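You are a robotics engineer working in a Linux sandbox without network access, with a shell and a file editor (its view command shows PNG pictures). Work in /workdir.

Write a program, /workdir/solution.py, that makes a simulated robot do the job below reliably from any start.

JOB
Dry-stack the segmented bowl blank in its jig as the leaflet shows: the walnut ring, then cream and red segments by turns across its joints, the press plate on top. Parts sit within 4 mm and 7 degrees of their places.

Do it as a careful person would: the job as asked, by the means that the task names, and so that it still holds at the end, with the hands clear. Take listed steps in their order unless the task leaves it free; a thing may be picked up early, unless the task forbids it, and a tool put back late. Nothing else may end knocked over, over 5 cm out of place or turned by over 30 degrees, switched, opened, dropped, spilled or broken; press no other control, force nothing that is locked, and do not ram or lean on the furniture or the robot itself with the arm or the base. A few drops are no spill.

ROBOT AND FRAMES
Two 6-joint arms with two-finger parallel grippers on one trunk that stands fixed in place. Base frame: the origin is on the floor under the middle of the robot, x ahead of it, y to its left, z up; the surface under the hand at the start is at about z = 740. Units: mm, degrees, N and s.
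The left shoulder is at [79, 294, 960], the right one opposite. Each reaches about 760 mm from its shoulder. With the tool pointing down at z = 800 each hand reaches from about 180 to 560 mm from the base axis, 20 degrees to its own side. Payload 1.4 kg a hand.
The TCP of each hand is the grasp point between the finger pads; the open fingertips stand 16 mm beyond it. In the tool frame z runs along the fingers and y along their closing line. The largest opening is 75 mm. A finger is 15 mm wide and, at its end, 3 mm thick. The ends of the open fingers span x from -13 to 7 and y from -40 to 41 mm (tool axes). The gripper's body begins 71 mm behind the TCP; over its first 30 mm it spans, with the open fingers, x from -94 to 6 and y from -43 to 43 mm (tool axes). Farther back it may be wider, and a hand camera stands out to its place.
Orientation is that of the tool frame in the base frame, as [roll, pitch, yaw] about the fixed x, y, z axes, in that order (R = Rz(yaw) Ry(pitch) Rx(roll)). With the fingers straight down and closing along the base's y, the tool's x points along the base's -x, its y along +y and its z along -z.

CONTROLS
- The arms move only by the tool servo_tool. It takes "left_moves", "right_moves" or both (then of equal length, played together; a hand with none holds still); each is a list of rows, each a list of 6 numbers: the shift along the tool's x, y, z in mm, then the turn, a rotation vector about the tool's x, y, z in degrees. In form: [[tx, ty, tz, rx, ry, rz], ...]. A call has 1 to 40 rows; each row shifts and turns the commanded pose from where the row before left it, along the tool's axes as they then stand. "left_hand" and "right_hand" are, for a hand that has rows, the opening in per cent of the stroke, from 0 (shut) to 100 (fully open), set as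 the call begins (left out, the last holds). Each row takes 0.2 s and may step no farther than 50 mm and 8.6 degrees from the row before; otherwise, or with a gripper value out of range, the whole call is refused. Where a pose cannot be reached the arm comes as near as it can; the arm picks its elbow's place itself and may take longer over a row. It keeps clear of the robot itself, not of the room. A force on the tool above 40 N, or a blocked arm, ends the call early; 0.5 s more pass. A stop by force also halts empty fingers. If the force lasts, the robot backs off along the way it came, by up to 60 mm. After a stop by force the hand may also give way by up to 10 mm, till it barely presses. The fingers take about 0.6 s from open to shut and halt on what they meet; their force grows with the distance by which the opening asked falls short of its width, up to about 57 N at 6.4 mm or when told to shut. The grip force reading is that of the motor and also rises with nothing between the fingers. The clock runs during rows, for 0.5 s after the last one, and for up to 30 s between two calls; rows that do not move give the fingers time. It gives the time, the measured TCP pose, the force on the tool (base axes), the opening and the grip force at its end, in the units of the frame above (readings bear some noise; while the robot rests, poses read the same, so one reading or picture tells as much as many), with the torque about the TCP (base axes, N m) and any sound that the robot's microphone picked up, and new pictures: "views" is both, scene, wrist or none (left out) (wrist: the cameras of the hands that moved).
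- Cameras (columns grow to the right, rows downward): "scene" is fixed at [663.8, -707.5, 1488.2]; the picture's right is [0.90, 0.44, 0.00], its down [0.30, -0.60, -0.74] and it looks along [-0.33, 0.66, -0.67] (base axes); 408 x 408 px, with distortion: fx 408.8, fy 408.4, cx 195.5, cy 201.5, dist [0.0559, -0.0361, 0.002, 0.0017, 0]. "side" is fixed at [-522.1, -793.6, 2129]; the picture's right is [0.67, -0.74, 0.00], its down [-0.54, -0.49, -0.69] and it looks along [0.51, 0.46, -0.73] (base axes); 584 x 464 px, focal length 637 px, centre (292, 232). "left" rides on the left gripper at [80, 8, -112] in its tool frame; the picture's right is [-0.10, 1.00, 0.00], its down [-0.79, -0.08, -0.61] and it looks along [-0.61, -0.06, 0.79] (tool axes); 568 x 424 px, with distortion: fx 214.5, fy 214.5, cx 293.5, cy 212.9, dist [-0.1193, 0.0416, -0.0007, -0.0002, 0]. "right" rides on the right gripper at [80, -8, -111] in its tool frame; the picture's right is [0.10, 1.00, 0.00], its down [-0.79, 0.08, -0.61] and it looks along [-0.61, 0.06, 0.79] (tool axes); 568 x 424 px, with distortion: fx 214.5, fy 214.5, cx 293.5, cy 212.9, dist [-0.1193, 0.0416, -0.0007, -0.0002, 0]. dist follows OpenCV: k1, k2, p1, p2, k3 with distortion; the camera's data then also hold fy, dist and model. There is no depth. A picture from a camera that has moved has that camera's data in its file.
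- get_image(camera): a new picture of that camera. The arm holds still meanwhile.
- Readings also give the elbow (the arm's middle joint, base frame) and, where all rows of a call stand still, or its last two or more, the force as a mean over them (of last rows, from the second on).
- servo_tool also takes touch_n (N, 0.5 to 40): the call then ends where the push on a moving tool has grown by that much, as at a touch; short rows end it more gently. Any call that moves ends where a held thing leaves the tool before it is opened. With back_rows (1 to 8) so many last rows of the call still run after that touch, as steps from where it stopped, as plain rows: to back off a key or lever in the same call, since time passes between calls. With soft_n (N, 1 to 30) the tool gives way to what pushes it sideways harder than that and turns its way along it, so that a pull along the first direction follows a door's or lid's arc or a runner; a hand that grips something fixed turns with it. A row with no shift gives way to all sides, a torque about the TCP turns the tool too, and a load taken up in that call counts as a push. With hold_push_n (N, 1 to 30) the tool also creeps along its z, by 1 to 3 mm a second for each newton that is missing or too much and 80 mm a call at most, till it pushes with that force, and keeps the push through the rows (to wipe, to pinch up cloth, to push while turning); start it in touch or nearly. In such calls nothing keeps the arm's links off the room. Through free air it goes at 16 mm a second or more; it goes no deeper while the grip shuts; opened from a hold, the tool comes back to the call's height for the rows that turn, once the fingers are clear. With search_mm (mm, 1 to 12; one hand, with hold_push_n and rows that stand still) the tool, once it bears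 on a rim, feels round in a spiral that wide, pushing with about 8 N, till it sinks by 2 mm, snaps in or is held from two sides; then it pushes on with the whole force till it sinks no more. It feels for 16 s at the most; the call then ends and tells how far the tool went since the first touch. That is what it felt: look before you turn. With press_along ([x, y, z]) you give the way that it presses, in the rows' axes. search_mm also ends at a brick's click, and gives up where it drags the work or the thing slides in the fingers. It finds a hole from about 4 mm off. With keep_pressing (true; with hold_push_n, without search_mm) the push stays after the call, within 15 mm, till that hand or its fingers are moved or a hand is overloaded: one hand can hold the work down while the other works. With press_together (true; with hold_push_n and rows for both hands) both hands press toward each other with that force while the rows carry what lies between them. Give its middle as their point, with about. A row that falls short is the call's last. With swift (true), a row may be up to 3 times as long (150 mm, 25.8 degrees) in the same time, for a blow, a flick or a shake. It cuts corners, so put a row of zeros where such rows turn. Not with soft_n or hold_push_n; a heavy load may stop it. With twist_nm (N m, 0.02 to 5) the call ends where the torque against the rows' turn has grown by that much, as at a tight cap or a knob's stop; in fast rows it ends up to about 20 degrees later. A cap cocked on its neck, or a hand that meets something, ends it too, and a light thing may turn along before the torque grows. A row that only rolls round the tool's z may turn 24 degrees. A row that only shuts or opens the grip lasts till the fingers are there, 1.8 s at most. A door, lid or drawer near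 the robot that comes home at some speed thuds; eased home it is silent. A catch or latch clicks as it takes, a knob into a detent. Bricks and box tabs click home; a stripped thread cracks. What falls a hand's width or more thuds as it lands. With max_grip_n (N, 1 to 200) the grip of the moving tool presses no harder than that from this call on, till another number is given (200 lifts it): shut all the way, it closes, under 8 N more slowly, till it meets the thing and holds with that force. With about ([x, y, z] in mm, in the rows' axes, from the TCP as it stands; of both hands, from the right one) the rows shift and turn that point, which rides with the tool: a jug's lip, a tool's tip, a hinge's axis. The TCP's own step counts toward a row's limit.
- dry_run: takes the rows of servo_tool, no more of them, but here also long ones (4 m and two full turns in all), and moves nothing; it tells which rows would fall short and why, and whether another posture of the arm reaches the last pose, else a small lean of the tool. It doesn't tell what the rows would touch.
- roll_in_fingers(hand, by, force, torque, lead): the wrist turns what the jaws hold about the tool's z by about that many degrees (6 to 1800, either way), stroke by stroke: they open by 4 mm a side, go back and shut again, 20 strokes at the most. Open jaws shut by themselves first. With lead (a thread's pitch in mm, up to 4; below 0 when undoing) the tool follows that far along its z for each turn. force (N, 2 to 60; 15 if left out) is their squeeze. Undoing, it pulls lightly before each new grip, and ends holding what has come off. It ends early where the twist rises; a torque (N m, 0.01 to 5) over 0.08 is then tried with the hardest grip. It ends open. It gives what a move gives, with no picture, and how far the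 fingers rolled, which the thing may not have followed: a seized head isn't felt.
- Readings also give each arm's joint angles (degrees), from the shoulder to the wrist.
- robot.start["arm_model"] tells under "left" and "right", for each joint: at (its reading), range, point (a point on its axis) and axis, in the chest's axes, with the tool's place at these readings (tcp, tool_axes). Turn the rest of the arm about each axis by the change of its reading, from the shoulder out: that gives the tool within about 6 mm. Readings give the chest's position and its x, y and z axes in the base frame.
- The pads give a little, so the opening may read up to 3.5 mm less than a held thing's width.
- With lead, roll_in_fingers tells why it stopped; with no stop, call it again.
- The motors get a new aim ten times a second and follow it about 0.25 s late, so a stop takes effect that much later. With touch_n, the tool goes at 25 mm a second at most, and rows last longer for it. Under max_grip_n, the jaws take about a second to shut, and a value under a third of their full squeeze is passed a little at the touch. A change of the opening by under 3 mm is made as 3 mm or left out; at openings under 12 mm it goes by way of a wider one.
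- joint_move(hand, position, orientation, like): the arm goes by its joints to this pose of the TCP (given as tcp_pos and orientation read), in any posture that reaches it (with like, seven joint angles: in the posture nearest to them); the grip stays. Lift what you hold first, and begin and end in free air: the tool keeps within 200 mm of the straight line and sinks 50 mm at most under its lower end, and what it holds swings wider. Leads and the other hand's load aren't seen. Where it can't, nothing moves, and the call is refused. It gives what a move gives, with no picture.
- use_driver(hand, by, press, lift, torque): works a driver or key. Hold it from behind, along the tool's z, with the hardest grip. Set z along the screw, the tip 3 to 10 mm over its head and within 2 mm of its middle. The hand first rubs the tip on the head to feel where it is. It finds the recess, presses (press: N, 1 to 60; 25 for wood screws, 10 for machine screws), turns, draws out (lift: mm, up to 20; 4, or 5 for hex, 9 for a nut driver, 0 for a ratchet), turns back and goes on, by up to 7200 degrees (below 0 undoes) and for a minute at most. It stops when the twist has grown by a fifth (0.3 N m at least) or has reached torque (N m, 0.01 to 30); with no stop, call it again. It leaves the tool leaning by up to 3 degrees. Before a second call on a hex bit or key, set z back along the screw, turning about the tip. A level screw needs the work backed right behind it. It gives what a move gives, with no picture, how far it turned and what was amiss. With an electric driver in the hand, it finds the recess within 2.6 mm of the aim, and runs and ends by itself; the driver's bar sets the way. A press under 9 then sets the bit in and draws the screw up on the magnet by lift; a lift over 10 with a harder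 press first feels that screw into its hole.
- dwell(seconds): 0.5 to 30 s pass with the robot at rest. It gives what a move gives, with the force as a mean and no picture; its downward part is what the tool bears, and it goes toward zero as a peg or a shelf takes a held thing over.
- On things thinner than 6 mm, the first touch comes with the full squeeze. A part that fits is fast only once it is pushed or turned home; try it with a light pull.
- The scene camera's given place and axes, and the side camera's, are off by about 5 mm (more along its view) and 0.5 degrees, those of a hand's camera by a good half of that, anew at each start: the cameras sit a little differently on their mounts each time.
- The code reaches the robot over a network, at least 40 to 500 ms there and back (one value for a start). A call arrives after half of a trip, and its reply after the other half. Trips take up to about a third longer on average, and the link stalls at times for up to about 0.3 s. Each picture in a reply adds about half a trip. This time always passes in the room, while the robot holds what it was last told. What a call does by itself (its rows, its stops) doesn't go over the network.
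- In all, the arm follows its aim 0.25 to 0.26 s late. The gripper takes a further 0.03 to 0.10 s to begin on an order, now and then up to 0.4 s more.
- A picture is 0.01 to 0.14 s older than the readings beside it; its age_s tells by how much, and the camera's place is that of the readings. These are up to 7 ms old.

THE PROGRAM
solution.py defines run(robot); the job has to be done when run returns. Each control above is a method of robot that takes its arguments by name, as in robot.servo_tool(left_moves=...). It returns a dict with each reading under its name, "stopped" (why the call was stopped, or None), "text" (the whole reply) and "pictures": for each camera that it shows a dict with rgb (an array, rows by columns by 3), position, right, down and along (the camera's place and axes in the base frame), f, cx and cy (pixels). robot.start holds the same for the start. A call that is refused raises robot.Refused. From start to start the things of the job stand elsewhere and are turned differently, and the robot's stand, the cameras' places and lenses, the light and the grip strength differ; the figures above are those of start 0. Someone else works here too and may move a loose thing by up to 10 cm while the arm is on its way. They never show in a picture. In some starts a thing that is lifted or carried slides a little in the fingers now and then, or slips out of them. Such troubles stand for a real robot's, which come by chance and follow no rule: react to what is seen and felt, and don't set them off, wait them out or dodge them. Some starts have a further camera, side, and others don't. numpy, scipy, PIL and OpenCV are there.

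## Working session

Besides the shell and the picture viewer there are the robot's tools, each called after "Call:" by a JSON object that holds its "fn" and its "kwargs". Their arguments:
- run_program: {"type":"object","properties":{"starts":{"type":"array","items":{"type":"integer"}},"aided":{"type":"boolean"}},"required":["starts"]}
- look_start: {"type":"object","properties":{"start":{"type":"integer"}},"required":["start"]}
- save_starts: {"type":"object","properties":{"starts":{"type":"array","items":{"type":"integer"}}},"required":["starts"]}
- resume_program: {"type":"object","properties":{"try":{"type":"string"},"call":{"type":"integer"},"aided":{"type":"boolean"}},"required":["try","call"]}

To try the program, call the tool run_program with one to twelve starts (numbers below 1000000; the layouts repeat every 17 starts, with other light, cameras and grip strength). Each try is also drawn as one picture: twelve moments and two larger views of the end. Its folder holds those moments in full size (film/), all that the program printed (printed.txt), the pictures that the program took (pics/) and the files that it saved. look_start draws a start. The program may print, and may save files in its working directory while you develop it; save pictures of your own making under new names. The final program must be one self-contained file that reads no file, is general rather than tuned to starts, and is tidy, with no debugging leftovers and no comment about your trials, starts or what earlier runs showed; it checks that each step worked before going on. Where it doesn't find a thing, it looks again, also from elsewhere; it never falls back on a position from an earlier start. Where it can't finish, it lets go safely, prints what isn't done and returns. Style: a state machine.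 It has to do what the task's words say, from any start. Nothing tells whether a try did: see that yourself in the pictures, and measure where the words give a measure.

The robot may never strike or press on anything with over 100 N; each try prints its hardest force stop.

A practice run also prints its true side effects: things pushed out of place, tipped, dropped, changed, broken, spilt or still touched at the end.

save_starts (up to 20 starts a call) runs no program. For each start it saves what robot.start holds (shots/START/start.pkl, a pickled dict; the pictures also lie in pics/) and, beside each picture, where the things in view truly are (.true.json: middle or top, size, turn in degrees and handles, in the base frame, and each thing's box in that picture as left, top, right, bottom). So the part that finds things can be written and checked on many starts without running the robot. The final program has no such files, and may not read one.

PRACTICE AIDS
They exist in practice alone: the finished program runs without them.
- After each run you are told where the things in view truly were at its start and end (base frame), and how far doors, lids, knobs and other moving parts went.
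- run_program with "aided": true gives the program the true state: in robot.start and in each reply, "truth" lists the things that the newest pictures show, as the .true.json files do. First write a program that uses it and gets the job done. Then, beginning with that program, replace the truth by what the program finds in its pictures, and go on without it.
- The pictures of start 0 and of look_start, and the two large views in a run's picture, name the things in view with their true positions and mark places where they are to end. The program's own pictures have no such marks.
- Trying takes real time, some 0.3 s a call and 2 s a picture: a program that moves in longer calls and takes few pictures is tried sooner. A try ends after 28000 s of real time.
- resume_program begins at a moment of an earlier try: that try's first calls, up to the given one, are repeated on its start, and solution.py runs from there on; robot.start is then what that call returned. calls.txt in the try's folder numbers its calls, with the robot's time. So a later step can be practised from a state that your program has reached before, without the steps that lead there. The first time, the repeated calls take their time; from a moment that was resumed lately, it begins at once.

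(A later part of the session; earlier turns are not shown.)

```bash
cd /workdir; cat src/60_job.py
```

```text
# ----------------------------------------------------------------- the job

def in_axes_of(pose, covariance):
    """A covariance given in the pose's axes, in those of the base."""
    axes = np.kron(np.eye(2), pose[:3, :3])
    return axes @ covariance @ axes.T


def backed_off(tool, distance):
    """The tool drawn back as nearly upward as the part between its fingers allows."""
    return shift(distance * unit(Z - tool[2, 1] * tool[:3, 1])) @ tool


class Job:
    """The state machine. Each state is a method that returns the next one."""

    JIG_VIEWS = [(170, -100, 0), (145, -70, -20), (150, 0, -35), (200, 0, 0), (145, 70, -20), (170, 100, 0)]
    STACK_VIEWS = [(140, -80, -15), (140, 0, -30), (140, 80, -15)]
    TABLE_VIEWS = [(-20, 400, 0), (-30, 240, 6), (35, 250, 6), (20, 400, 0)]
    MOST_MISHAPS, MOST_MOVES = 20, 70

    def __init__(self, robot):
        self.arms = [Arm(robot, name) for name in ('left', 'right')]
        self.site = Site(self.arms)
        self.move = None
        self.hold = self.first_hold = None  # the held part's pose in the tool's frame: as last seen, as gripped
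        self.step = next(iter(STEPS))
        self.calibrated = self.surveyed = self.jig_drawn = False
        self.mishaps = self.moves = self.whim = 0

    def run(self):
        state = self.calibrate
        while state:
            try:
                state = state()
            except Mishap as mishap:
                print(f'{state.__name__}: {mishap}')
                self.mishaps += 1
                self.whim += 1
                self.surveyed = False
                state = self.recover if self.mishaps < self.MOST_MISHAPS else self.finish

    # ---- states

    def calibrate(self):
        sightings = []
        for arm in self.arms:
            self.use(arm)
            arm.spread_fingers(STROKE)
            for height, roll, lean in self.JIG_VIEWS:
                view, fit = self.look_at_jig(height, roll * arm.side, lean)
                if fit.count > 90 and fit.support > 0.85:
                    sightings.append(Sighting(arm.calibration, arm.q, view, fit))
        if len(sightings) < len(self.JIG_VIEWS):
            raise Mishap('too few clear views of the jig')
        table = calibrate([arm.calibration for arm in self.arms], sightings)
        for arm in self.arms:
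            arm.table = table
        self.site.move_jig(sightings[-1].pose)
        self.calibrated = True
        return self.survey

    def survey(self):
        """Finds every part anew, from ever more sides till all are found."""
        site, views = self.site, []
        site.parts = [part for part in site.parts if site.on_jig(part)]
        for roll in (0, 75, -75):
            for arm in sorted(self.arms, key=lambda arm: arm is not self.arm):
                self.use(arm)
                arm.spread_fingers(STROKE)
                view, _ = self.look_at_jig(150, roll, -10)
                self.check_load(view)
                views.append(view)
                arm.spread_fingers(0)
                for yaw, reach, lean in self.TABLE_VIEWS:
                    point = arm_base(arm.side) + reach * direction(yaw * arm.side)
                    arm.travel(arm.vantage(point, 210, roll, lean))
                    views.append(arm.look())
            site.ground = Ground(views, self.arm.table)
            loose = site.find_loose(views)
            if len(site.parts) + sum(part.merit > 0.72 for part in loose) == sum(map(len, STEPS.values())):
                break
        site.parts += loose
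        self.surveyed = True
        return self.plan

    def plan(self):
        site = self.site
        if not self.surveyed:
            return self.survey
        if site.next_step() != self.step:
            return self.verify
        if self.step is None or self.moves == self.MOST_MOVES:
            return self.finish
        if not self.jig_drawn and self.step != 'plate' and site.way_into_reach() is not None:
            return self.draw_jig
        self.move = next((move for move in possible_moves(site, self.whim) if np.isfinite(move.cost)), None)
        if self.move is None:
            self.mishaps += self.MOST_MISHAPS // 4
            raise Mishap('no part that is needed next can be taken to its place')
        self.moves += 1
        return self.approach

    def verify(self):
        """Looks the stack over from several sides before the next step is begun."""
        step = self.site.next_step()
        for height, roll, lean in self.STACK_VIEWS:
            view, _ = self.look_at_jig(height, roll * self.arm.side, lean)
            self.surveyed &= self.check_load(view)
            if self.site.next_step() != step:
                break
        self.step = self.site.next_step()
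        return self.plan

    def draw_jig(self):
        """Slides the jig by its pin, a little way only, where it stands too far or too near."""
        site, way = self.site, self.site.way_into_reach()
        start = Options.at(site, site.jig, site.jig.pose, Grips.of(site.jig), site.parts)
        self.move, self.jig_drawn = Move(site.jig, start, start), True
        if np.isfinite(self.move.cost):
            self.track_jig(self.hover())
            self.reach_for(site.jig.pose @ self.move.reach)
            self.arm.spread_fingers(0, rows=6)
            if self.feels_part():
                self.arm.glide(shift(way) @ self.arm.pose, 2)
            self.open_and_leave()
            self.look_at_jig(150, 0, -10)
        return self.plan

    def approach(self):
        move, part = self.move, self.move.part
        view = self.hover()
        if self.site.on_jig(part):
            self.track_jig(view)
        if not self.find_again(view, part):
            raise Mishap(f'the {part.kind} part is not where it was')
        turned = np.linalg.norm(step_between(move.origin, part.pose)[3:])
        return self.grip if turned < 12 and self.can_hold(part.pose, move.reach) else self.plan

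    def grip(self):
        move, arm = self.move, self.arm
        tool = move.part.pose @ move.reach
        miss = self.reach_for(tool)
        self.hold = self.first_hold = shift(miss[:3] @ tool[:3, :3] * [1, 0, 1]) @ inverse(move.grip)
        arm.spread_fingers(0, rows=6)
        self.feel_hold()
        arm.glide(backed_off(tool, 24), 7)
        return self.carry

    def carry(self):
        move, arm = self.move, self.arm
        arm.travel(self.tool_for(0 * Z), carry(self.hold, move.part.shape.corners))
        self.take_aim()
        if not move.in_jig:
            return self.set_aside
        if not self.can_hold(move.goal(), inverse(self.hold), least_room=-1.5):
            raise Mishap('the part cannot be put in its place as it is held')
        return self.fit_plate if move.part.kind == 'plate' else self.fit_segment

    def fit_segment(self):
        """Goes down outside the ring, slides in between the neighbours over the fence, and sets down."""
        outside, inside = WAY_INTO_RING * Y + 8.5 * Z, -0.3 * Y + 8 * Z
        self.bring(WAY_INTO_RING, 1.5, 2.5)
        self.bring(outside, 1.2, 1.2)
        self.steer(outside, 0.9)
        self.bring(inside, 0.7, 1.2)
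        self.steer(inside, 0.6)
        self.lower()
        return self.release

    def fit_plate(self):
        above = (PIN_HEIGHT - 2 * THICKNESS + 3) * Z
        self.bring(above, 0.7, 1.2)
        self.steer(above, 0.5)
        self.lower()
        return self.release

    def set_aside(self):
        self.bring(22 * Z, 3.0, 3.0)
        self.arm.glide(self.tool_for(-Z), 4)
        return self.release

    def release(self):
        self.move.part.pose = self.arm.pose @ self.hold
        self.hold = None
        self.open_and_leave()
        return self.inspect

    def inspect(self):
        move, arm, part = self.move, self.arm, self.move.part
        if move.in_jig:
            view, _ = self.look_at_jig(135, np.clip(arm.side * arm.q[5], -100, 100), 0)
        else:
            arm.glide(arm.lifted(arm.pose))
            view = arm.look()
        if not self.find_again(view, part):
            raise Mishap(f'the {part.kind} part is not where it was put')
        if move.in_jig:
            if not self.check_load(view):
                raise Mishap('a part in the jig is not where it was')
            self.whim = 0 if self.site.sits(part, move.end) else self.whim + 1
        return self.plan

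    def recover(self):
        """Takes a part that is still held to a free spot; otherwise frees the hand."""
        arm, move = self.arm, self.move
        if self.hold is not None and self.feels_part():
            spots = Options.on_table(self.site, move.part, Grips([inverse(self.hold)], [0], move.width), move.origin)
            efforts = spots.efforts[:, self.arms.index(arm), 0]
            move.aim_at(spots, efforts.argmin() if np.isfinite(efforts).any() else -1)
            return self.carry
        if self.hold is not None:
            self.site.parts.remove(move.part)
            self.hold = None
        if 5 < arm.opening < STROKE - 2 * FINGER_ROOM and arm.squeeze > 5:
            arm.spread_fingers(arm.opening + 2 * FINGER_ROOM)
        arm.glide(arm.lifted(backed_off(arm.pose, 15)), 7)
        return self.survey if self.calibrated else self.calibrate

    def finish(self):
        for step in (self.let_go, *(arm.park for arm in self.arms)):
            try:
                step()
            except Mishap as mishap:
                print(f'finish: {mishap}')
        empty = self.site.progress()[1] if self.site.jig else STEPS
        for kind, places in empty.items():
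            print(f'not done: {len(places)} x {kind} not in place')
        if not empty:
            print('The blank is stacked and the press plate is on.')

    # ---- steps that states share

    def use(self, arm):
        for other in self.arms:
            if other is not arm:
                other.park()
        self.arm = arm

    def look_at_jig(self, height, roll, lean):
        """A view of the jig and its fit; where the jig isn't seen, it is sought all over the table."""
        arm, site = self.arm, self.site
        poses = [arm.vantage(site.jig.position, height, roll, lean)] if site.jig else []
        poses += [arm.vantage(np.array([330, y, 0]), 250, side_roll) for side_roll in (0, 70) for y in (100, -50, 250)]
        for pose in poses:
            arm.travel(pose)
            view = arm.look()
            fit = find_jig(view, heading(site.jig.pose[:3, 0]), site.load()) if site.jig else find_jig(view)
            if fit:
                site.move_jig(fit.pose)
                return view, fit
        raise Mishap('the jig is not to be seen')

    def track_jig(self, view):
        site = self.site
        yaw = heading(site.jig.pose[:3, 0])
        level = shift([*site.jig.position[:2], view.table + JIG_HEIGHT]) @ turn(yaw * Z)
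        fit = locate(view, site.jig.shape, level, spread(2.5, 2.5, 1.2, 0.4, 0.4, 1), site.others(site.jig))
        if fit.support < 0.7:
            fit = find_jig(view, yaw, site.load())
        if fit is None:
            raise Mishap('the jig is not where it was')
        site.move_jig(fit.pose)

    def find_again(self, view, part):
        """Measures a part anew, trying the likeliest readings first. Forgets it if it isn't there."""
        site, others, level = self.site, self.site.others(part), self.site.levelled(part)
        if part.kind == 'plate':
            priors = [(part.pose, spread(4, 4, 2.5, 1.5, 1.5, 0.1))]
        elif level is None:
            priors = [(part.pose, lie_doubt(part.pose, 4, 2))]
        else:
            priors = [(level, spread(off, off, 0.4, 0.4, 0.4, 1.6 * off)) for off in (1.3, 4)]
        guesses = [judge(view, part.kind, locate(view, part.shape, *prior, others), others) for prior in priors]
        if part.kind != 'plate' and max(guess.merit for guess in guesses) < SURE:
            guesses += guess_segments(view, part.kind, others, [part.position[2]], part.position)
        best = max(guesses, key=lambda guess: guess.merit - 0.07 * min(guesses.index(guess), 2))
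        if best.merit > CONVINCING:
            part.pose = best.pose
        else:
            site.parts.remove(part)
        return part in site.parts

    def check_load(self, view):
        """Measures anew the parts on the jig that the view shows; tells whether they are all still there."""
        site = self.site
        shown = [part for part in site.parts if site.on_jig(part) and not site.covered(part)
                 and view.shows(view.project(part.corners)).mean() > 0.8]
        return all([self.find_again(view, part) for part in shown])

    def hover(self):
        """Takes the open hand to above the part that is to be moved, and looks."""
        move = self.move
        self.use(move.arm)
        move.arm.spread_fingers(move.width + 2 * FINGER_ROOM)
        move.arm.travel(move.part.pose @ move.reach)
        move.arm.anchor()
        return move.arm.look()

    def reach_for(self, tool):
        """Brings the open fingers down round a part; returns by how much they miss the pose."""
        above = backed_off(tool, 26)
        self.arm.glide(above)
        self.arm.settle(above, 2.0, 3.0)
        self.arm.glide(tool, 7)
        miss = step_between(self.arm.pose, tool)
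        if miss[2] > -5:
            miss = self.arm.settle(tool, 1.8, 1.2)
        if np.linalg.norm(miss[:3]) > 4:
            raise Mishap('the fingers are blocked on their way to the part')
        return miss

    def open_and_leave(self):
        self.arm.spread_fingers(self.move.width + 2 * FINGER_ROOM)
        self.arm.glide(backed_off(self.arm.pose, 28), 6)

    def let_go(self):
        """Lowers what is still held till it rests on something, and lets go."""
        if self.hold is not None and self.feels_part():
            down = (-4 * self.arm.pose[2, :3]).tolist() + [0.0] * 3
            try:
                self.arm.send([down] * 30, touch_n=6)
            except Mishap:
                pass
            self.arm.anchor()
            self.open_and_leave()

    def can_hold(self, pose, grip, least_room=0.0):
        grips = Grips([grip], [0], self.move.width)
        effort = self.site.effort(pose, grips, self.site.others(self.move.part), least_room=least_room, leeway=3)
        return np.isfinite(effort[self.arms.index(self.arm), 0])

    def feels_part(self):
        return self.move.width - 6 < self.arm.opening < self.move.width + 6

    def feel_hold(self):
        if not self.feels_part():
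            raise Mishap(f'the fingers do not hold the {self.move.part.kind} part')

    def take_aim(self):
        """Looks how the part lies in the fingers and, if it goes there, where the jig is."""
        self.feel_hold()
        part, view = self.move.part, self.arm.look()
        part.pose = view.tool @ self.hold
        others = [other for other in self.site.parts if other is not part and other.gap(part.position) < 80]
        firm, slid = (locate(view, part.shape, view.tool @ self.first_hold,
                             in_axes_of(view.tool, spread(slide, 0.7, slide, 0.6, swing, 0.6)), others)
                      for slide, swing in ((1.2, 1.2), (5, 9)))
        has_slid = firm.support < 0.65 and slid.support > firm.support + 0.2 and slid.count >= firm.count - 1
        fit = slid if has_slid else firm
        if fit.support > 0.5:
            self.hold, part.pose = inverse(view.tool) @ fit.pose, fit.pose
            self.first_hold = self.hold if has_slid else self.first_hold
        elif self.move.in_jig and fit.count >= FEWEST_PIECES:
            raise Mishap('the part lies askew in the fingers')
        if self.move.in_jig:
            self.track_jig(view)

    def tool_for(self, offset):
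        """The tool's pose that has the held part at this offset from its goal."""
        return self.move.goal(offset) @ inverse(self.hold)

    def bring(self, offset, level, height):
        tool = self.tool_for(offset)
        self.arm.glide(tool, 12 if np.linalg.norm(tool[:3, 3] - self.arm.pose[:3, 3]) > 20 else 4)
        if self.arm.pose[2, 3] > tool[2, 3] + 5 or np.linalg.norm(self.arm.settle(tool, level, height)[:3]) > 4:
            raise Mishap('the part is blocked on its way')

    def steer(self, offset, level):
        """Corrects the held part's place by pictures till it is within the tolerance."""
        for _ in range(3):
            self.take_aim()
            miss = step_between(self.arm.pose, self.tool_for(offset))
            if np.linalg.norm(miss) > 4:
                self.bring(offset, level, 1.2)
                continue
            if np.hypot(*miss[:2]) > 1.3 * level:
                self.arm.settle(self.tool_for(offset), level, 1.2)
            if np.hypot(*miss[:2]) < 2.2 * level:
                return

    def lower(self):
        tool = self.tool_for(-1.0 * Z)
        self.arm.glide(tool, 3)
        self.feel_hold()
        if self.arm.pose[2, 3] > tool[2, 3] + 2.5:
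            self.arm.settle(self.tool_for(0 * Z), 1.0, 1.2)
        if self.arm.pose[2, 3] > tool[2, 3] + 4:
            raise Mishap('the part does not go down into its place')


def run(robot):
    Job(robot).run()
```

```bash
cd /workdir; cat src/40_arm.py src/50_planning.py
```

```text
# -------------------------------------------------------------------- arms

class Mishap(Exception):
    """A step did not go as planned."""


SAFE_HEIGHT = JIG_HEIGHT + PIN_HEIGHT + 11
LOWEST_JOINTS = np.array([-145.0, -85, 15, -87, 4, -117])
HIGHEST_JOINTS = np.array([170.0, 115, 172, 87, 176, 117])
BODY_MARGIN = 14.0
HAND_CORNERS = hand_corners(45)
NOTHING = np.zeros((0, 3))


class Arm:
    """One arm, steered joint by joint against its friction. Its poses are calibrated ones."""

    SAG = np.array([0, 0.16, 0.2, 0, 0, 0])
    FRICTION = np.array([0.38, 0.35, 0.75, 0.7, 0.75, 0.64])
    BREAKAWAY = np.array([0.6, 0.8, 0.8, 0.7, 0.95, 0.8])
    SHOULDER_DRAG = np.array([0, 0.0024, 0, 0, 0, 0])  # added to both for each mm of reach
    NUDGE_GAIN = np.array([0.3, 0.43, 0.4, 0.39, 0.4, 0.34])
    NUDGE_SCATTER = np.array([0.16, 0.2, 0.25, 0.1, 0.07, 0.07])

    def __init__(self, robot, name):
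        self.robot, self.name = robot, name
        self.side = 1 if name == 'left' else -1
        self.table = NOMINAL_TABLE
        self.take(robot.start)
        self.aim = self.q
        self.stickiness = np.zeros((6, 2))
        picture = robot.start['pictures'][name]
        self.lens = Lens(picture)
        camera = shift(picture['position'])
        camera[:3, :3] = Rotation.from_matrix(np.array([picture[k] for k in ('right', 'down', 'along')]).T).as_matrix()
        self.calibration = Calibration(self.side, inverse(forward(self.side, self.q)) @ camera)

    def take(self, reply):
        pose = shift(reply[self.name + '_tcp_pos'])
        pose[:3, :3] = Rotation.from_euler('xyz', reply[self.name + '_orientation'], degrees=True).as_matrix()
        self.q = backward(self.side, pose)
        self.opening, self.squeeze = reply[self.name + '_gripper_width'], reply[self.name + '_finger_force']

    @property
    def pose(self):
        return self.calibration.tool(self.q)

    @property
    def drag(self):
        return self.SHOULDER_DRAG * np.hypot(*(self.pose[:3, 3] - arm_base(self.side))[:2])

    def look(self):
        picture = self.robot.get_image(camera=self.name)['pictures'][self.name]
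        return View(picture['rgb'], self.lens, self.pose, self.calibration.mount, self.opening, self.table)

    def anchor(self):
        """Sets the commanded pose to where the arm is, so that it is known again."""
        self.aim = self.q
        pose = forward(self.side, self.q)
        try:
            self.take(self.robot.joint_move(
                hand=self.name, position=pose[:3, 3].tolist(), like=np.insert(self.q, 2, 0).tolist(),
                orientation=Rotation.from_matrix(pose[:3, :3]).as_euler('xyz', degrees=True).tolist()))
        except self.robot.Refused:
            pass

    def send(self, rows, **options):
        reply = self.robot.servo_tool(**{self.name + '_moves': rows}, **options)
        self.take(reply)
        if reply['stopped'] or 'out of reach' in reply['text']:
            self.anchor()
            raise Mishap(f"the {self.name} arm was stopped: {reply['stopped'] or 'out of reach'}")

    def play(self, path):
        """Commands these joint angles one after the other."""
        rows = []
        for goal in np.clip(path - self.SAG, LOWEST_JOINTS, HIGHEST_JOINTS):
            step = step_between(forward(self.side, self.aim), forward(self.side, goal))
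            count = int(max(np.linalg.norm(step[:3]) / 42, np.linalg.norm(step[3:]) / 8)) + 1
            for q in np.linspace(self.aim, goal, count + 1)[1:]:
                row = inverse(forward(self.side, self.aim)) @ forward(self.side, q)
                rows.append(step_between(np.eye(4), row).tolist())
                self.aim = q
        for first in range(0, len(rows), 40):
            self.send(rows[first:first + 40])
        if np.abs(self.q - self.aim).max() > 6:
            self.anchor()
            raise Mishap(f'the {self.name} arm did not get where it was sent')

    def follow(self, poses):
        """Goes through the poses, each joint's aim leading it by as much as friction holds it back."""
        path = np.vstack([self.q, self.calibration.joints(np.array(poses))])
        lead = (self.FRICTION + self.drag) * np.clip(np.diff(path, axis=0) * len(poses) / 0.3, -1, 1)
        ahead = path[1:] + lead
        self.play(np.vstack([ahead, ahead[-1], ahead[-1], path[-1]]))

    def glide(self, goal, pace=12.0):
        """Goes straight to the goal, by `pace` mm a row."""
        step = step_between(self.pose, goal)
        count = int(max(np.linalg.norm(step[:3]) / pace, np.linalg.norm(step[3:]) / 4)) + 1
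        self.follow([moved(self.pose, step * k / count) for k in range(1, count + 1)])

    def settle(self, goal, level=0.7, height=1.2):
        """Nudges the joints till the hand is within these tolerances; returns the step that is left."""
        weights = 1 / np.array([level, level, height, 1.0, 1.0, 1.5])
        for _ in range(7):
            miss = step_between(self.pose, goal)
            if np.hypot(*miss[:2]) < level and abs(miss[2]) < height and np.linalg.norm(miss[3:]) < 2:
                break
            self.nudge(self.best_nudge(self.calibration.jacobian(self.q) * weights[:, None], miss * weights))
        return step_between(self.pose, goal)

    def best_nudge(self, jacobian, miss):
        """The joint change that is expected to leave the least miss; each joint that moves adds scatter."""
        choices = []
        for used in list(itertools.product((0, 1), repeat=6))[1:]:
            columns = jacobian * used
            change = np.linalg.solve(columns.T @ columns + 0.5 * np.eye(6), columns.T @ miss)
            change /= max(1, np.abs(change).max() / 1.2)
            scatter = np.sum(columns ** 2 * (self.NUDGE_SCATTER ** 2 + (0.15 * change) ** 2))
            choices.append((np.sum((columns @ change - miss) ** 2) + scatter, change))
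        return min(choices, key=lambda choice: choice[0])[1]

    def nudge(self, change):
        """A short pull beyond friction moves a joint by less than a steady one can."""
        start, sign = self.q, np.sign(change)
        way = (np.arange(6), (change > 0).astype(int))
        pull = sign * (self.BREAKAWAY + self.drag + self.stickiness[way]) + change / self.NUDGE_GAIN
        self.play(np.array([start + pull, start + change]))
        gained = self.q - start
        lacking = np.where(np.abs(gained) < 0.06, 0.15 * sign ** 2, 0.3 * sign * (change - gained) / self.NUDGE_GAIN)
        self.stickiness[way] = np.clip(self.stickiness[way] + lacking.clip(-0.2, 0.2), -0.4, 0.6)

    def lifted(self, pose, load=NOTHING):
        """The pose raised till hand and load clear everything on the table, clear of the robot and in reach."""
        lowest = carry(pose, np.vstack([HAND_CORNERS, load]))[:, 2].min()
        pose = shift(max(self.table + SAFE_HEIGHT - lowest, 0) * Z) @ pose
        for _ in range(20):
            q = self.calibration.joints(pose)
            if self.body_room(q, self.opening) < 6:
                pose = shift(3 * X) @ pose
            elif q[2] < 28:
                pose = shift(-3 * direction(-self.side * q[0])) @ pose
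            else:
                break
        return pose

    def travel(self, goal, load=NOTHING):
        """Goes to the goal, or to above it, at a safe height."""
        if self.lifted(self.pose, load)[2, 3] > self.pose[2, 3] + 6:
            self.glide(self.lifted(self.pose, load))
        start, goal = self.pose, self.lifted(goal, load)
        end = self.calibration.joints(goal)
        ends = np.array([start[:3, 3], goal[:3, 3]]) - arm_base(self.side)
        nearest = min(240, *np.hypot(ends[:, 0], ends[:, 1]))
        count = int(max(np.linalg.norm(ends[1] - ends[0]) / 22, np.abs(end - self.q).max() / 5.5)) + 2
        poses = []
        for share in np.sin(np.linspace(0, np.pi / 2, count + 1)[1:]) ** 2:
            pose = self.calibration.tool(self.q + share * (end - self.q))
            place = ends[0] + share * (ends[1] - ends[0])
            place[:2] *= max(1, nearest / np.hypot(*place[:2]))
            pose[:3, 3] = arm_base(self.side) + place
            poses.append(self.lifted(pose, load))
        self.follow(poses)

    def spread_fingers(self, width, rows=3):
        self.send([[0.0] * 6] * rows, **{self.name + '_hand': min(100.0, 100 * width / STROKE)}, max_grip_n=40)

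    def body_room(self, q, opening):
        """How much nearer to the robot the hand may come at these joint angles."""
        return body_distance(carry(forward(self.side, q), hand_corners(opening))).min(-1) - BODY_MARGIN

    def strain(self, poses, opening, least_bend, leeway=0):
        """How near these poses take the arm to its joints' ends and to the robot; infinite where too near."""
        q = self.calibration.joints(poses)
        room = np.minimum(q - LOWEST_JOINTS, HIGHEST_JOINTS - q) - 4 + leeway
        room[:, 2] = np.minimum(room[:, 2], q[:, 2] - least_bend + 2 * leeway)
        room = np.c_[room, np.full(len(q), 99.0)]
        close = (room.min(1) > 0) & (poses[:, 0, 3] < 380)
        room[close, 6] = self.body_room(q[close], opening) + leeway
        strain = ramp(room, np.array([8, 8, 25, 8, 8, 8, 15]), 0) ** 2 @ [1, 1, 2, 1, 1, 1, 4]
        return np.where(room.min(1) > 0, strain, np.inf)

    def vantage(self, point, height, roll=0.0, lean=0.0):
        """A pose at that height over the point, or as near to it as the arm reaches."""
        offset = point - arm_base(self.side)
        yaw, reach = heading(offset), np.hypot(*offset[:2])
        level = arm_base(self.side) * [1, 1, 0] + (self.table + height) * Z
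        radii = sorted(np.arange(200, 600, 10), key=lambda radius: abs(radius - reach))
        poses = np.array([hand_pose(level + radius * direction(yaw), yaw, lean, roll) for radius in radii])
        return poses[np.isfinite(self.strain(poses, STROKE, 32, leeway=-4)).argmax()]

    def park(self):
        place = arm_base(self.side) + 250 * direction(25 * self.side) + 20 * Z
        if np.linalg.norm(self.pose[:3, 3] - place) > 30:
            self.travel(hand_pose(place, 25 * self.side))


# ---------------------------------------------------------------- planning

FINGER_ROOM = 7.0
LOWER_RADIUS, UPPER_RADIUS = 45.9, 53.2
JIG_NEAREST, JIG_FARTHEST, LONGEST_DRAW = 295.0, 525.0, 44.0


def ring_places(radius, height, angles):
    return [turn((angle - 90) * Z) @ shift([0, radius, height + THICKNESS / 2]) for angle in angles]


# The leaflet's steps, each with its places in the jig's frame.
STEPS = {'walnut': ring_places(LOWER_RADIUS, 0, np.arange(0, 360, 45)),
         'cream': ring_places(UPPER_RADIUS, THICKNESS, np.arange(22.5, 360, 90)),
         'red': ring_places(UPPER_RADIUS, THICKNESS, np.arange(67.5, 360, 90)),
         'plate': [shift(2 * THICKNESS * Z)]}


def finger_sections(heights, spacing):
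    """Points of a finger's gripping face, as x, z and the finger's thickness there."""
    points = []
    for z in heights:
        back, thick = (np.interp(-z, -FINGER[:, 0], FINGER[:, k]) for k in (1, 2))
        for share in np.linspace(0, 1, int((FINGER_FRONT - back) / spacing) + 2):
            points.append([back + share * (FINGER_FRONT - back), z, thick * (1 + share) / 2])
    return np.array(points)


FINGERTIP = finger_sections(np.arange(TIP, -10, -1), 1.0) @ [[1, 0, 0], [0, 0, 1], [0, 0, 0]]
FINGER_POINTS = np.vstack([finger_sections(np.arange(TIP, -6, -3.5), 7), finger_sections(np.arange(-10, -60, -8), 12)])
BODY_POINTS = np.vstack([CAMERA, *PALM, list(itertools.product(np.linspace(-95, 8, 9), np.linspace(-45, 45, 8), [-52]))])


def hand_points(width):
    """Points of the hand's surface, with the fingers both shut on this width and open."""
    x, z, thick = FINGER_POINTS.T
    return np.vstack([BODY_POINTS, *(np.c_[x, side * y, z] for side in (1, -1)
                                     for y in (width / 2 + 0 * x, width / 2 + FINGER_ROOM + thick))])


def upright(part):
    return part.kind in LENGTHS and part.tilt > 55


def upright_frame(part):
    """For a segment that stands on a narrow face: its y is across the broad faces and its z is up."""
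    up = unit(part.pose[2, :3] * [1, 1, 0])
    frame = np.eye(4)
    frame[:3, :3] = np.array([np.cross(Z, up), Z, up]).T
    return frame


SEGMENT_DEPTHS = {14.5: 0.0, 10.8: 0.7, 7.5: 2.5}  # with their costs


class Grips:
    """Ways to hold a part: poses of the tool in the part's frame, and how awkward each is."""

    def __init__(self, tools, costs, width):
        self.tools, self.costs, self.width = np.array(tools), np.array(costs), width

    @classmethod
    def of(cls, part, whim=0):
        """Across a segment, or on the knob or pin of something round."""
        if part.kind not in LENGTHS:
            return cls.across(part, np.eye(4), WIDTHS[part.kind], {20.0 if part.kind == 'plate' else 12.0: 0}, [0], whim)
        frame, width = (upright_frame(part), THICKNESS) if upright(part) else (np.eye(4), WIDTHS[part.kind])
        return cls.across(part, frame, width, SEGMENT_DEPTHS, [0, -4, 4, -9, 9], whim)

    @classmethod
    def endwise(cls, part, whim=0):
        """On a segment's two sharp corners, for one that leaves no room at its sides."""
        frame = shift((WIDTHS[part.kind] / 2 - 3) * Y) @ turn(90 * Z)
        return cls.across(part, frame, LENGTHS[part.kind], SEGMENT_DEPTHS, [0], whim)

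    @classmethod
    def across(cls, part, frame, width, depths, slides, whim):
        """The fingers close along the frame's y, with their tips at various depths below the top."""
        top = (part.shape.corners @ frame[:3, 2]).max()
        tools, costs = [], []
        for side, lean, depth, slide in itertools.product((0, 180), range(-30, 41, 10), depths, slides):
            tool = turn(side * Z) @ turn(-lean * Y) @ FINGERS_DOWN
            x, _, z = carry(tool, FINGERTIP).T
            touching = x[z < z.min() + min(depth, 12)]
            tools.append(frame @ shift([slide - (touching.min() + touching.max()) / 2, 0, top - depth - z.min()]) @ tool)
            costs.append((lean / 18) ** 2 + depths[depth] + (slide / 6) ** 2)
        return cls(tools, costs + min(whim, 4) * np.random.default_rng(whim).random(len(costs)), width)


class Site:
    """What is known of the table: the jig, the parts and the ground."""

    def __init__(self, arms):
        self.arms = arms
        self.jig = self.ground = None
        self.parts = []

    def others(self, part):
        return [thing for thing in [self.jig, *self.parts] if thing is not part]

    def on_jig(self, part):
        return self.jig.gap(part.position) < JIG_RADIUS + 15 and part.corners[:, 2].max() > self.jig.position[2] + 8

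    def load(self):
        """What lies on the jig, in the jig's frame."""
        return [Thing(part.kind, inverse(self.jig.pose) @ part.pose) for part in self.parts if self.on_jig(part)]

    def find_loose(self, views):
        """The parts that the views show besides the known ones, no more of a kind than there are."""
        known, table, found = self.others(None), self.ground.table, []
        heights = table + np.array([17, 37, 56] if self.parts else [17, 37])
        for kind, places in STEPS.items():
            missing = len(places) - sum(part.kind == kind for part in self.parts)
            if missing:
                found += (find_plates(views) if kind == 'plate' else find_segments(views, kind, known, heights))[:missing]
        for part in found:
            if part.tilt < 4 and not self.on_jig(part):
                part.pose = shift(-self.ground.distance(part.position) * Z - part.shape.corners[:, 2].min() * Z) @ part.pose
        return found

    def move_jig(self, pose):
        for part in [part for part in self.parts if self.on_jig(part)]:
            part.pose = pose @ inverse(self.jig.pose) @ part.pose
        self.jig = Thing('jig', pose)

    def levelled(self, part):
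        """The pose of a segment that lies flat on the jig or on the lower ring, with its true height; else None."""
        pose = inverse(self.jig.pose) @ part.pose
        for height in (0.5 * THICKNESS, 1.5 * THICKNESS):
            if part.kind in LENGTHS and self.on_jig(part) and part.tilt < 6 and abs(pose[2, 3] - height) < 4.5:
                return self.jig.pose @ shift([*pose[:2, 3], height]) @ turn(heading(pose[:3, 0]) * Z)
        return None

    def covered(self, part):
        return any(other.position[2] > part.position[2] + 6 and other.gap(part.position) < other.shape.radius + 5
                   for other in self.parts)

    def way_into_reach(self):
        """The shift that brings the jig to where the hands can work all round it; None if it is there."""
        def excess(place):
            reach = min(np.hypot(*(place - arm_base(arm.side))[:2]) for arm in self.arms)
            return max(reach - JIG_FARTHEST, JIG_NEAREST - place[0], 0)

        def free(place):
            rim = place + (JIG_RADIUS + 3) * np.c_[COMPASS, 0 * COMPASS[:, 0]]
            return (np.ptp(self.ground.distance(rim)) < 1
                    and all(self.on_jig(part) or part.gap(place) > JIG_RADIUS + part.shape.radius for part in self.parts))

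        here = self.jig.position
        ways = [length * direction(angle) for length in (20, 32, LONGEST_DRAW) for angle in range(0, 360, 15)]
        ways = [way for way in ways if excess(here + way) < excess(here) - 12 and free(here + way)]
        return min(ways, key=lambda way: excess(here + way), default=None)

    def sits(self, part, place):
        miss = step_between(place, inverse(self.jig.pose) @ part.pose)
        turned = miss[3:5] if part.kind == 'plate' else miss[3:]
        return np.hypot(*miss[:2]) < 2.8 and abs(miss[2]) < 3.5 and np.linalg.norm(turned) < 5

    def progress(self):
        """The parts that sit in their places on sound footing, and the empty places of each step."""
        seated, empty, gaps = [], {}, []
        for kind, places in STEPS.items():
            empty[kind] = []
            for place in places:
                part = next((part for part in self.parts if part.kind == kind and self.sits(part, place)), None)
                reach = 70 if kind == 'plate' else 30
                if part and not any(gap[2] < place[2, 3] - 5 and np.hypot(*(gap - place[:3, 3])[:2]) < reach
                                    for gap in gaps):
                    seated.append(part)
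                else:
                    empty[kind].append(place)
                    gaps.append(place[:3, 3])
        return seated, {kind: places for kind, places in empty.items() if places}

    def next_step(self):
        return next(iter(self.progress()[1]), None)

    def clearance(self, tools, width, obstacles):
        points = carry(tools, hand_points(width))
        room = self.ground.distance(points)
        for thing in obstacles:
            low, high = thing.corners.min(0) - 6, thing.corners.max(0) + 6
            near = np.all((points > low) & (points < high), -1)
            if near.any():
                room[near] = np.minimum(room[near], thing.distance(points[near]))
        return room.min(1)

    def effort(self, pose, grips, obstacles, way_in=25 * Z, least_room=0.8, leeway=0):
        """For each arm and grip, how hard it is to hold the part at this pose; infinite where it can't be."""
        tools, opening = pose @ grips.tools, grips.width + 2 * FINGER_ROOM
        effort = np.array([arm.strain(tools, opening, 30, leeway)
                           + 0.3 * arm.strain(shift(way_in) @ tools, opening, 24, leeway) for arm in self.arms])
        reached = np.isfinite(effort).any(0)
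        if reached.any():
            near = [thing for thing in obstacles if thing.gap(pose[:3, 3]) < 150 + thing.shape.radius]
            room = self.clearance(tools[reached], grips.width, near)
            effort[:, reached] += np.where(room > least_room, 2 * ramp(room, 4, 0) ** 2, np.inf)
        return effort

    def free_spots(self, part, count=10):
        """Level places with room for the part and the fingers, nearest to its way to the jig first."""
        need = 8 + part.shape.radius
        free = self.ground.room > need
        for thing in self.others(part):
            free &= np.linalg.norm(GRID - thing.position[:2], axis=-1) > need + 4 + min(thing.shape.radius, JIG_RADIUS)
        places = GRID[free & (GRID[..., 0] > 245)]
        reach = np.max([np.linalg.norm(places - arm_base(arm.side)[:2], axis=1) for arm in self.arms], axis=0)
        detour = sum(np.linalg.norm(places - thing.position[:2], axis=1) for thing in (part, self.jig))
        spots = []
        for place in places[np.argsort(detour + 3 * np.maximum(reach, 440))]:
            if all(np.hypot(*(place - spot[:2])) > 40 for spot in spots):
                spots.append(np.r_[place, -self.ground.distance(np.r_[place, 0])])
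                if len(spots) == count:
                    break
        return spots


def set_down_poses(part, spot):
    """Poses in which to let go of the part there; an upright one is tilted so far that it falls flat."""
    turns = [turn(tilt * X) @ inverse(upright_frame(part)) for tilt in (55, -55)] if upright(part) else [np.eye(4)]
    rise = [(3 if upright(part) else 0) - carry(pose, part.shape.corners)[:, 2].min() for pose in turns]
    return [shift(spot + up * Z) @ turn(yaw * Z) @ pose for pose, up in zip(turns, rise) for yaw in range(0, 360, 30)]


# Skews are changes of a part's pose that do no harm, with their costs. What is round may be turned in any way.
# A segment that is hard to get at is gripped askew, or set down on its inner edge to fall flat.
SPINS = [(turn(yaw * Z), 0.0) for yaw in range(0, 180, 20)]
GRIP_SKEWS = [(turn([roll, 0, yaw]), (abs(roll) + abs(yaw)) / 8) for roll in (0, 10, -10) for yaw in (0, 12, -12)]
PLACE_SKEWS = [(shift([0, -0.06 * tilt, 0.2 * tilt]) @ turn(tilt * X), tilt / 3) for tilt in (0, 3, 6, 9)]
WAY_INTO_RING = 9 * Y + 22 * Z
AWKWARD, DETOUR = 4.0, 4.0


class Options:
    """Poses that a part might have, each with its skew, and the effort for each pose, arm and grip."""

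    def __init__(self, site, choices, grips, obstacles, in_jig=False):
        self.site, self.grips, self.in_jig = site, grips, in_jig
        self.poses, self.skews, costs = zip(*choices)
        self.efforts = np.array([cost + site.effort(pose @ skew, grips, obstacles,
                                                    pose[:3, :3] @ WAY_INTO_RING if in_jig else 25 * Z)
                                 for pose, skew, cost in choices])
        self.least = (self.efforts + grips.costs).min()

    @classmethod
    def at(cls, site, part, pose, grips, obstacles, in_jig=False):
        """The part at one pose, skewed only if it is awkward otherwise."""
        skews = SPINS if part.kind not in LENGTHS else PLACE_SKEWS if in_jig else GRIP_SKEWS
        plain = cls(site, [(pose, *skews[0])], grips, obstacles, in_jig)
        if plain.least < AWKWARD and skews is not SPINS:
            return plain
        return cls(site, [(pose, *skew) for skew in skews], grips, obstacles, in_jig)

    @classmethod
    def on_table(cls, site, part, grips, fallback):
        """The part at free spots, the first ones preferred; failing these, at the fallback pose."""
        choices = [(pose, np.eye(4), 0.1 * rank) for rank, spot in enumerate(site.free_spots(part))
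                   for pose in set_down_poses(part, spot)]
        return cls(site, choices + [(fallback, np.eye(4), 30.0)], grips, site.others(part))


class Move:
    """The easiest way to take a part from where it lies to one of the poses offered."""

    def __init__(self, part, start, end):
        total = start.efforts.min(0) + end.efforts.min(0) + start.grips.costs
        arm, grip = np.unravel_index(total.argmin(), total.shape)
        self.part, self.site, self.cost = part, start.site, total.min()
        self.arm, self.grip, self.width = self.site.arms[arm], start.grips.tools[grip], start.grips.width
        self.origin, self.reach = part.pose, start.skews[start.efforts[:, arm, grip].argmin()] @ self.grip
        self.aim_at(end, end.efforts[:, arm, grip].argmin())

    def aim_at(self, options, choice):
        self.choice, self.in_jig, self.skew = choice, options.in_jig, options.skews[choice]
        self.end = (inverse(self.site.jig.pose) if self.in_jig else np.eye(4)) @ options.poses[choice]

    def goal(self, offset=0 * Z):
        """The part's pose at its end, or off it: along its place's axes in the jig, else along the base's."""
        if self.in_jig:
            return self.site.jig.pose @ self.end @ shift(offset) @ self.skew
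        return shift(offset) @ self.end


def ways_to_take(site, part, whim):
    """The usual grips or, where these are much harder, those that only serve to lay the part elsewhere."""
    usual = Options.at(site, part, part.pose, Grips.of(part, whim), site.others(part))
    if usual.least < AWKWARD or part.kind not in LENGTHS or upright(part):
        return usual
    endwise = Options.at(site, part, part.pose, Grips.endwise(part, whim), site.others(part))
    return endwise if endwise.least + DETOUR / 2 < usual.least else usual


def move_aside(site, part, start, place=None):
    """A move to a free spot, and the cost of going on from there to the place."""
    spots = Options.on_table(site, part, start.grips, part.pose)
    onward = np.zeros(len(spots.poses))
    if place:
        onward = (spots.efforts + place.efforts.min(0) + start.grips.costs).min((1, 2))
    spots.efforts += onward[:, None, None]
    move = Move(part, start, spots)
    return move, onward[move.choice]


def possible_moves(site, whim):
    """Moves that bring the job on, the best first. `whim` varies the choice of grips after a failure."""
    seated, empty = site.progress()
    kind, places = next(iter(empty.items()))
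    loose = [part for part in site.parts if part not in seated]
    strays = sorted((part for part in loose if site.on_jig(part)), key=lambda part: -part.position[2])
    wanted = strays or [part for part in loose if part.kind == kind]
    starts = {part: ways_to_take(site, part, whim) for part in wanted}
    ready = [part for part in wanted
             if part.kind == kind and len(strays) < 2 and starts[part].grips.width == WIDTHS[kind]]
    if ready:
        obstacles = [thing for thing in site.others(None) if thing not in strays]
        ends = [Options.at(site, ready[0], site.jig.pose @ place, starts[ready[0]].grips, obstacles, True)
                for place in places]
        moves = [[Move(part, starts[part], end) for end in ends] for part in ready]
        costs = np.array([[move.cost for move in row] for row in moves])
        relayed = np.array([[starts[part].least + end.least + DETOUR for end in ends] for part in ready])
        apart = [3.0 * all(part.gap(end.poses[0][:3, 3]) > 45 for part in seated) for end in ends]
        pairs = zip(*linear_sum_assignment(np.minimum(costs, relayed).clip(0, 99)))
        for i, j in sorted(pairs, key=lambda pair: min(costs[pair], relayed[pair]) + apart[pair[1]]):
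            if relayed[i, j] < costs[i, j]:
                relay, onward = move_aside(site, ready[i], starts[ready[i]], ends[j])
                if onward < costs[i, j] - DETOUR / 2:
                    yield relay
            yield moves[i][j]
    for part in wanted:
        if part in strays or part not in ready:
            yield move_aside(site, part, starts[part])[0]
```

Call:
{"fn": "run_program", "kwargs": {"starts": [0,12,15,1], "aided": true}}

```text
start 0: the program ran to its end; ended at 2803 s after 1301 calls; force stops 0; side effects: none; picture: runs/014_start0/film.png
truly, at the start (base frame, mm): ring jig middle [455.0, 64.0, 779.0], turned -30.0 degrees; walnut segment middle [319.0, 264.0, 758.0], turned 85.0 degrees; walnut segment middle [331.0, 390.0, 758.0], turned -93.0 degrees; walnut segment middle [320.0, 512.0, 758.0], turned -50.0 degrees; walnut segment middle [394.0, 302.0, 758.0], turned -92.0 degrees; walnut segment middle [370.0, 385.0, 758.0], turned -89.0 degrees; walnut segment middle [383.0, 509.0, 758.0], turned 55.0 degrees; walnut segment middle [444.0, 302.0, 758.0], turned 85.0 degrees; walnut segment middle [517.0, 281.0, 758.0], turned -143.0 degrees; maple segment middle [315.0, -212.0, 758.0], turned 33.0 degrees; padauk segment middle [311.0, -303.0, 758.0], turned -121.0 degrees; maple segment middle [406.0, -183.0, 758.0], turned 166.0 degrees; padauk segment middle [391.0, -356.0, 749.0], turned -89.0 degrees; maple segment middle [473.0, -156.0, 758.0], turned -96.0 degrees; padauk segment middle [473.0, -260.0, 758.0], turned -89.0 degrees; maple segment middle [537.0, -156.0, 758.0], turned -95.0 degrees
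truly, at the end (base frame, mm): ring jig middle [455.0, 64.0, 779.0], turned -30.0 degrees; walnut segment middle [477.0, 105.0, 775.0], turned 151.0 degrees; walnut segment middle [499.0, 77.0, 775.0], turned 106.0 degrees; walnut segment middle [496.0, 41.0, 775.0], turned 60.0 degrees; walnut segment middle [411.0, 52.0, 775.0], turned -75.0 degrees; walnut segment middle [443.0, 109.0, 775.0], turned -165.0 degrees; walnut segment middle [466.0, 18.0, 775.0], turned 15.0 degrees; walnut segment middle [432.0, 23.0, 775.0], turned -30.0 degrees; walnut segment middle [415.0, 88.0, 775.0], turned -120.0 degrees; maple segment middle [315.0, -212.0, 758.0], turned 33.0 degrees; padauk segment middle [311.0, -303.0, 758.0], turned -121.0 degrees; maple segment middle [406.0, -183.0, 758.0], turned 166.0 degrees; padauk segment middle [391.0, -356.0, 749.0], turned -89.0 degrees; maple segment middle [473.0, -156.0, 758.0], turned -96.0 degrees; padauk segment middle [473.0, -260.0, 758.0], turned -89.0 degrees; maple segment middle [537.0, -156.0, 758.0], turned -95.0 degrees

start 12: the program ran to its end; ended at 1942 s after 930 calls; force stops 0; side effects: none; picture: runs/014_start12/film.png
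truly, at the start (base frame, mm): ring jig middle [315.0, 97.0, 779.0], turned 41.0 degrees; walnut segment middle [220.0, 329.0, 758.0], turned -95.0 degrees; walnut segment middle [234.0, 397.0, 758.0], turned -153.0 degrees; walnut segment middle [223.0, 478.0, 758.0], turned 40.0 degrees; walnut segment middle [280.0, 323.0, 758.0], turned -100.0 degrees; walnut segment middle [289.0, 412.0, 758.0], turned -93.0 degrees; walnut segment middle [298.0, 502.0, 758.0], turned -99.0 degrees; walnut segment middle [344.0, 316.0, 758.0], turned -92.0 degrees; walnut segment middle [414.0, 347.0, 758.0], turned -87.0 degrees; maple segment middle [232.0, -193.0, 758.0], turned 3.0 degrees; padauk segment middle [236.0, -273.0, 758.0], turned 163.0 degrees; maple segment middle [307.0, -110.0, 758.0], turned -82.0 degrees; padauk segment middle [311.0, -214.0, 758.0], turned -88.0 degrees; maple segment middle [371.0, -107.0, 758.0], turned -94.0 degrees; padauk segment middle [375.0, -211.0, 758.0], turned -87.0 degrees; maple segment middle [456.0, -91.0, 758.0], turned -114.0 degrees
truly, at the end (base frame, mm): ring jig middle [315.0, 97.0, 779.0], turned 41.0 degrees; walnut segment middle [317.0, 143.0, 775.0], turned 176.0 degrees; walnut segment middle [344.0, 61.0, 775.0], turned 40.0 degrees; walnut segment middle [269.0, 100.0, 775.0], turned -94.0 degrees; walnut segment middle [285.0, 132.0, 775.0], turned -139.0 degrees; walnut segment middle [429.0, 36.0, 749.0], turned 180.0 degrees; walnut segment middle [378.0, -11.0, 749.0], turned 179.0 degrees; walnut segment middle [311.0, 50.0, 775.0], turned -4.0 degrees; walnut segment middle [280.0, 66.0, 775.0], turned -49.0 degrees; maple segment middle [232.0, -193.0, 758.0], turned 3.0 degrees; padauk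 segment middle [236.0, -273.0, 758.0], turned 163.0 degrees; maple segment middle [307.0, -110.0, 758.0], turned -82.0 degrees; padauk segment middle [311.0, -214.0, 758.0], turned -88.0 degrees; maple segment middle [371.0, -107.0, 758.0], turned -94.0 degrees; padauk segment middle [375.0, -211.0, 758.0], turned -87.0 degrees; maple segment middle [456.0, -91.0, 758.0], turned -114.0 degrees

start 15: the program ran to its end; ended at 2279 s after 1100 calls; force stops 0; side effects: none; picture: runs/014_start15/film.png
truly, at the start (base frame, mm): ring jig middle [332.0, 98.0, 779.0], turned 81.0 degrees; walnut segment middle [189.0, 325.0, 758.0], turned 29.0 degrees; walnut segment middle [224.0, 436.0, 758.0], turned -99.0 degrees; walnut segment middle [230.0, 526.0, 758.0], turned -92.0 degrees; walnut segment middle [291.0, 376.0, 758.0], turned 111.0 degrees; walnut segment middle [305.0, 445.0, 758.0], turned 77.0 degrees; walnut segment middle [285.0, 549.0, 758.0], turned -135.0 degrees; walnut segment middle [349.0, 373.0, 758.0], turned -95.0 degrees; walnut segment middle [405.0, 375.0, 758.0], turned -30.0 degrees; maple segment middle [198.0, -107.0, 758.0], turned 125.0 degrees; padauk segment middle [183.0, -205.0, 758.0], turned 52.0 degrees; maple segment middle [277.0, -87.0, 758.0], turned -84.0 degrees; padauk segment middle [277.0, -169.0, 758.0], turned 120.0 degrees; maple segment middle [341.0, -88.0, 758.0], turned -96.0 degrees; padauk segment middle [338.0, -224.0, 758.0], turned -115.0 degrees; maple segment middle [429.0, -134.0, 758.0], turned -137.0 degrees
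truly, at the end (base frame, mm): ring jig middle [332.0, 98.0, 779.0], turned 81.0 degrees; walnut segment middle [294.0, 72.0, 775.0], turned -54.0 degrees; walnut segment middle [368.0, 126.0, 775.0], turned 127.0 degrees; walnut segment middle [359.0, 61.0, 775.0], turned 36.0 degrees; walnut segment middle [304.0, 135.0, 775.0], turned -143.0 degrees; walnut segment middle [248.0, 191.0, 749.0], turned 90.0 degrees; walnut segment middle [408.0, -63.0, 758.0], turned -150.0 degrees; walnut segment middle [436.0, 21.0, 749.0], turned -60.0 degrees; walnut segment middle [324.0, 52.0, 775.0], turned -9.0 degrees; maple segment middle [198.0, -107.0, 758.0], turned 125.0 degrees; padauk segment middle [183.0, -205.0, 758.0], turned 52.0 degrees; maple segment middle [277.0, -87.0, 758.0], turned -84.0 degrees; padauk segment middle [277.0, -169.0, 758.0], turned 120.0 degrees; maple segment middle [341.0, -88.0, 758.0], turned -96.0 degrees; padauk segment middle [338.0, -224.0, 758.0], turned -115.0 degrees; maple segment middle [429.0, -134.0, 758.0], turned -137.0 degrees

start 1: the program ran to its end; ended at 2075 s after 1029 calls; force stops 0; side effects: none; picture: runs/014_start1/film.png
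truly, at the start (base frame, mm): ring jig middle [401.0, 99.0, 779.0], turned 15.0 degrees; walnut segment middle [210.0, 308.0, 752.0], turned -108.0 degrees; walnut segment middle [266.0, 390.0, 758.0], turned -78.0 degrees; walnut segment middle [278.0, 513.0, 758.0], turned -176.0 degrees; walnut segment middle [341.0, 298.0, 758.0], turned -93.0 degrees; walnut segment middle [339.0, 388.0, 758.0], turned -86.0 degrees; walnut segment middle [373.0, 481.0, 758.0], turned 91.0 degrees; walnut segment middle [396.0, 327.0, 758.0], turned -67.0 degrees; walnut segment middle [459.0, 338.0, 758.0], turned -44.0 degrees; maple segment middle [295.0, -139.0, 758.0], turned 96.0 degrees; padauk segment middle [256.0, -215.0, 758.0], turned 27.0 degrees; maple segment middle [359.0, -106.0, 758.0], turned -84.0 degrees; padauk segment middle [354.0, -182.0, 758.0], turned 127.0 degrees; maple segment middle [423.0, -106.0, 758.0], turned -96.0 degrees; padauk segment middle [428.0, -182.0, 758.0], turned 36.0 degrees; maple segment middle [500.0, -68.0, 758.0], turned -92.0 degrees
truly, at the end (base frame, mm): ring jig middle [401.0, 99.0, 779.0], turned 15.0 degrees; walnut segment middle [357.0, 89.0, 775.0], turned 106.0 degrees; walnut segment middle [445.0, 113.0, 775.0], turned 106.0 degrees; walnut segment middle [362.0, 123.0, 775.0], turned -120.0 degrees; walnut segment middle [389.0, 144.0, 775.0], turned -165.0 degrees; walnut segment middle [423.0, 140.0, 775.0], turned 151.0 degrees; walnut segment middle [414.0, 55.0, 775.0], turned 15.0 degrees; walnut segment middle [442.0, 77.0, 775.0], turned 61.0 degrees; walnut segment middle [380.0, 58.0, 775.0], turned -30.0 degrees; maple segment middle [295.0, -139.0, 758.0], turned 96.0 degrees; padauk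 segment middle [256.0, -215.0, 758.0], turned 27.0 degrees; maple segment middle [359.0, -106.0, 758.0], turned -84.0 degrees; padauk segment middle [354.0, -182.0, 758.0], turned 127.0 degrees; maple segment middle [423.0, -106.0, 758.0], turned -96.0 degrees; padauk segment middle [428.0, -182.0, 758.0], turned 36.0 degrees; maple segment middle [500.0, -68.0, 758.0], turned -92.0 degrees
```

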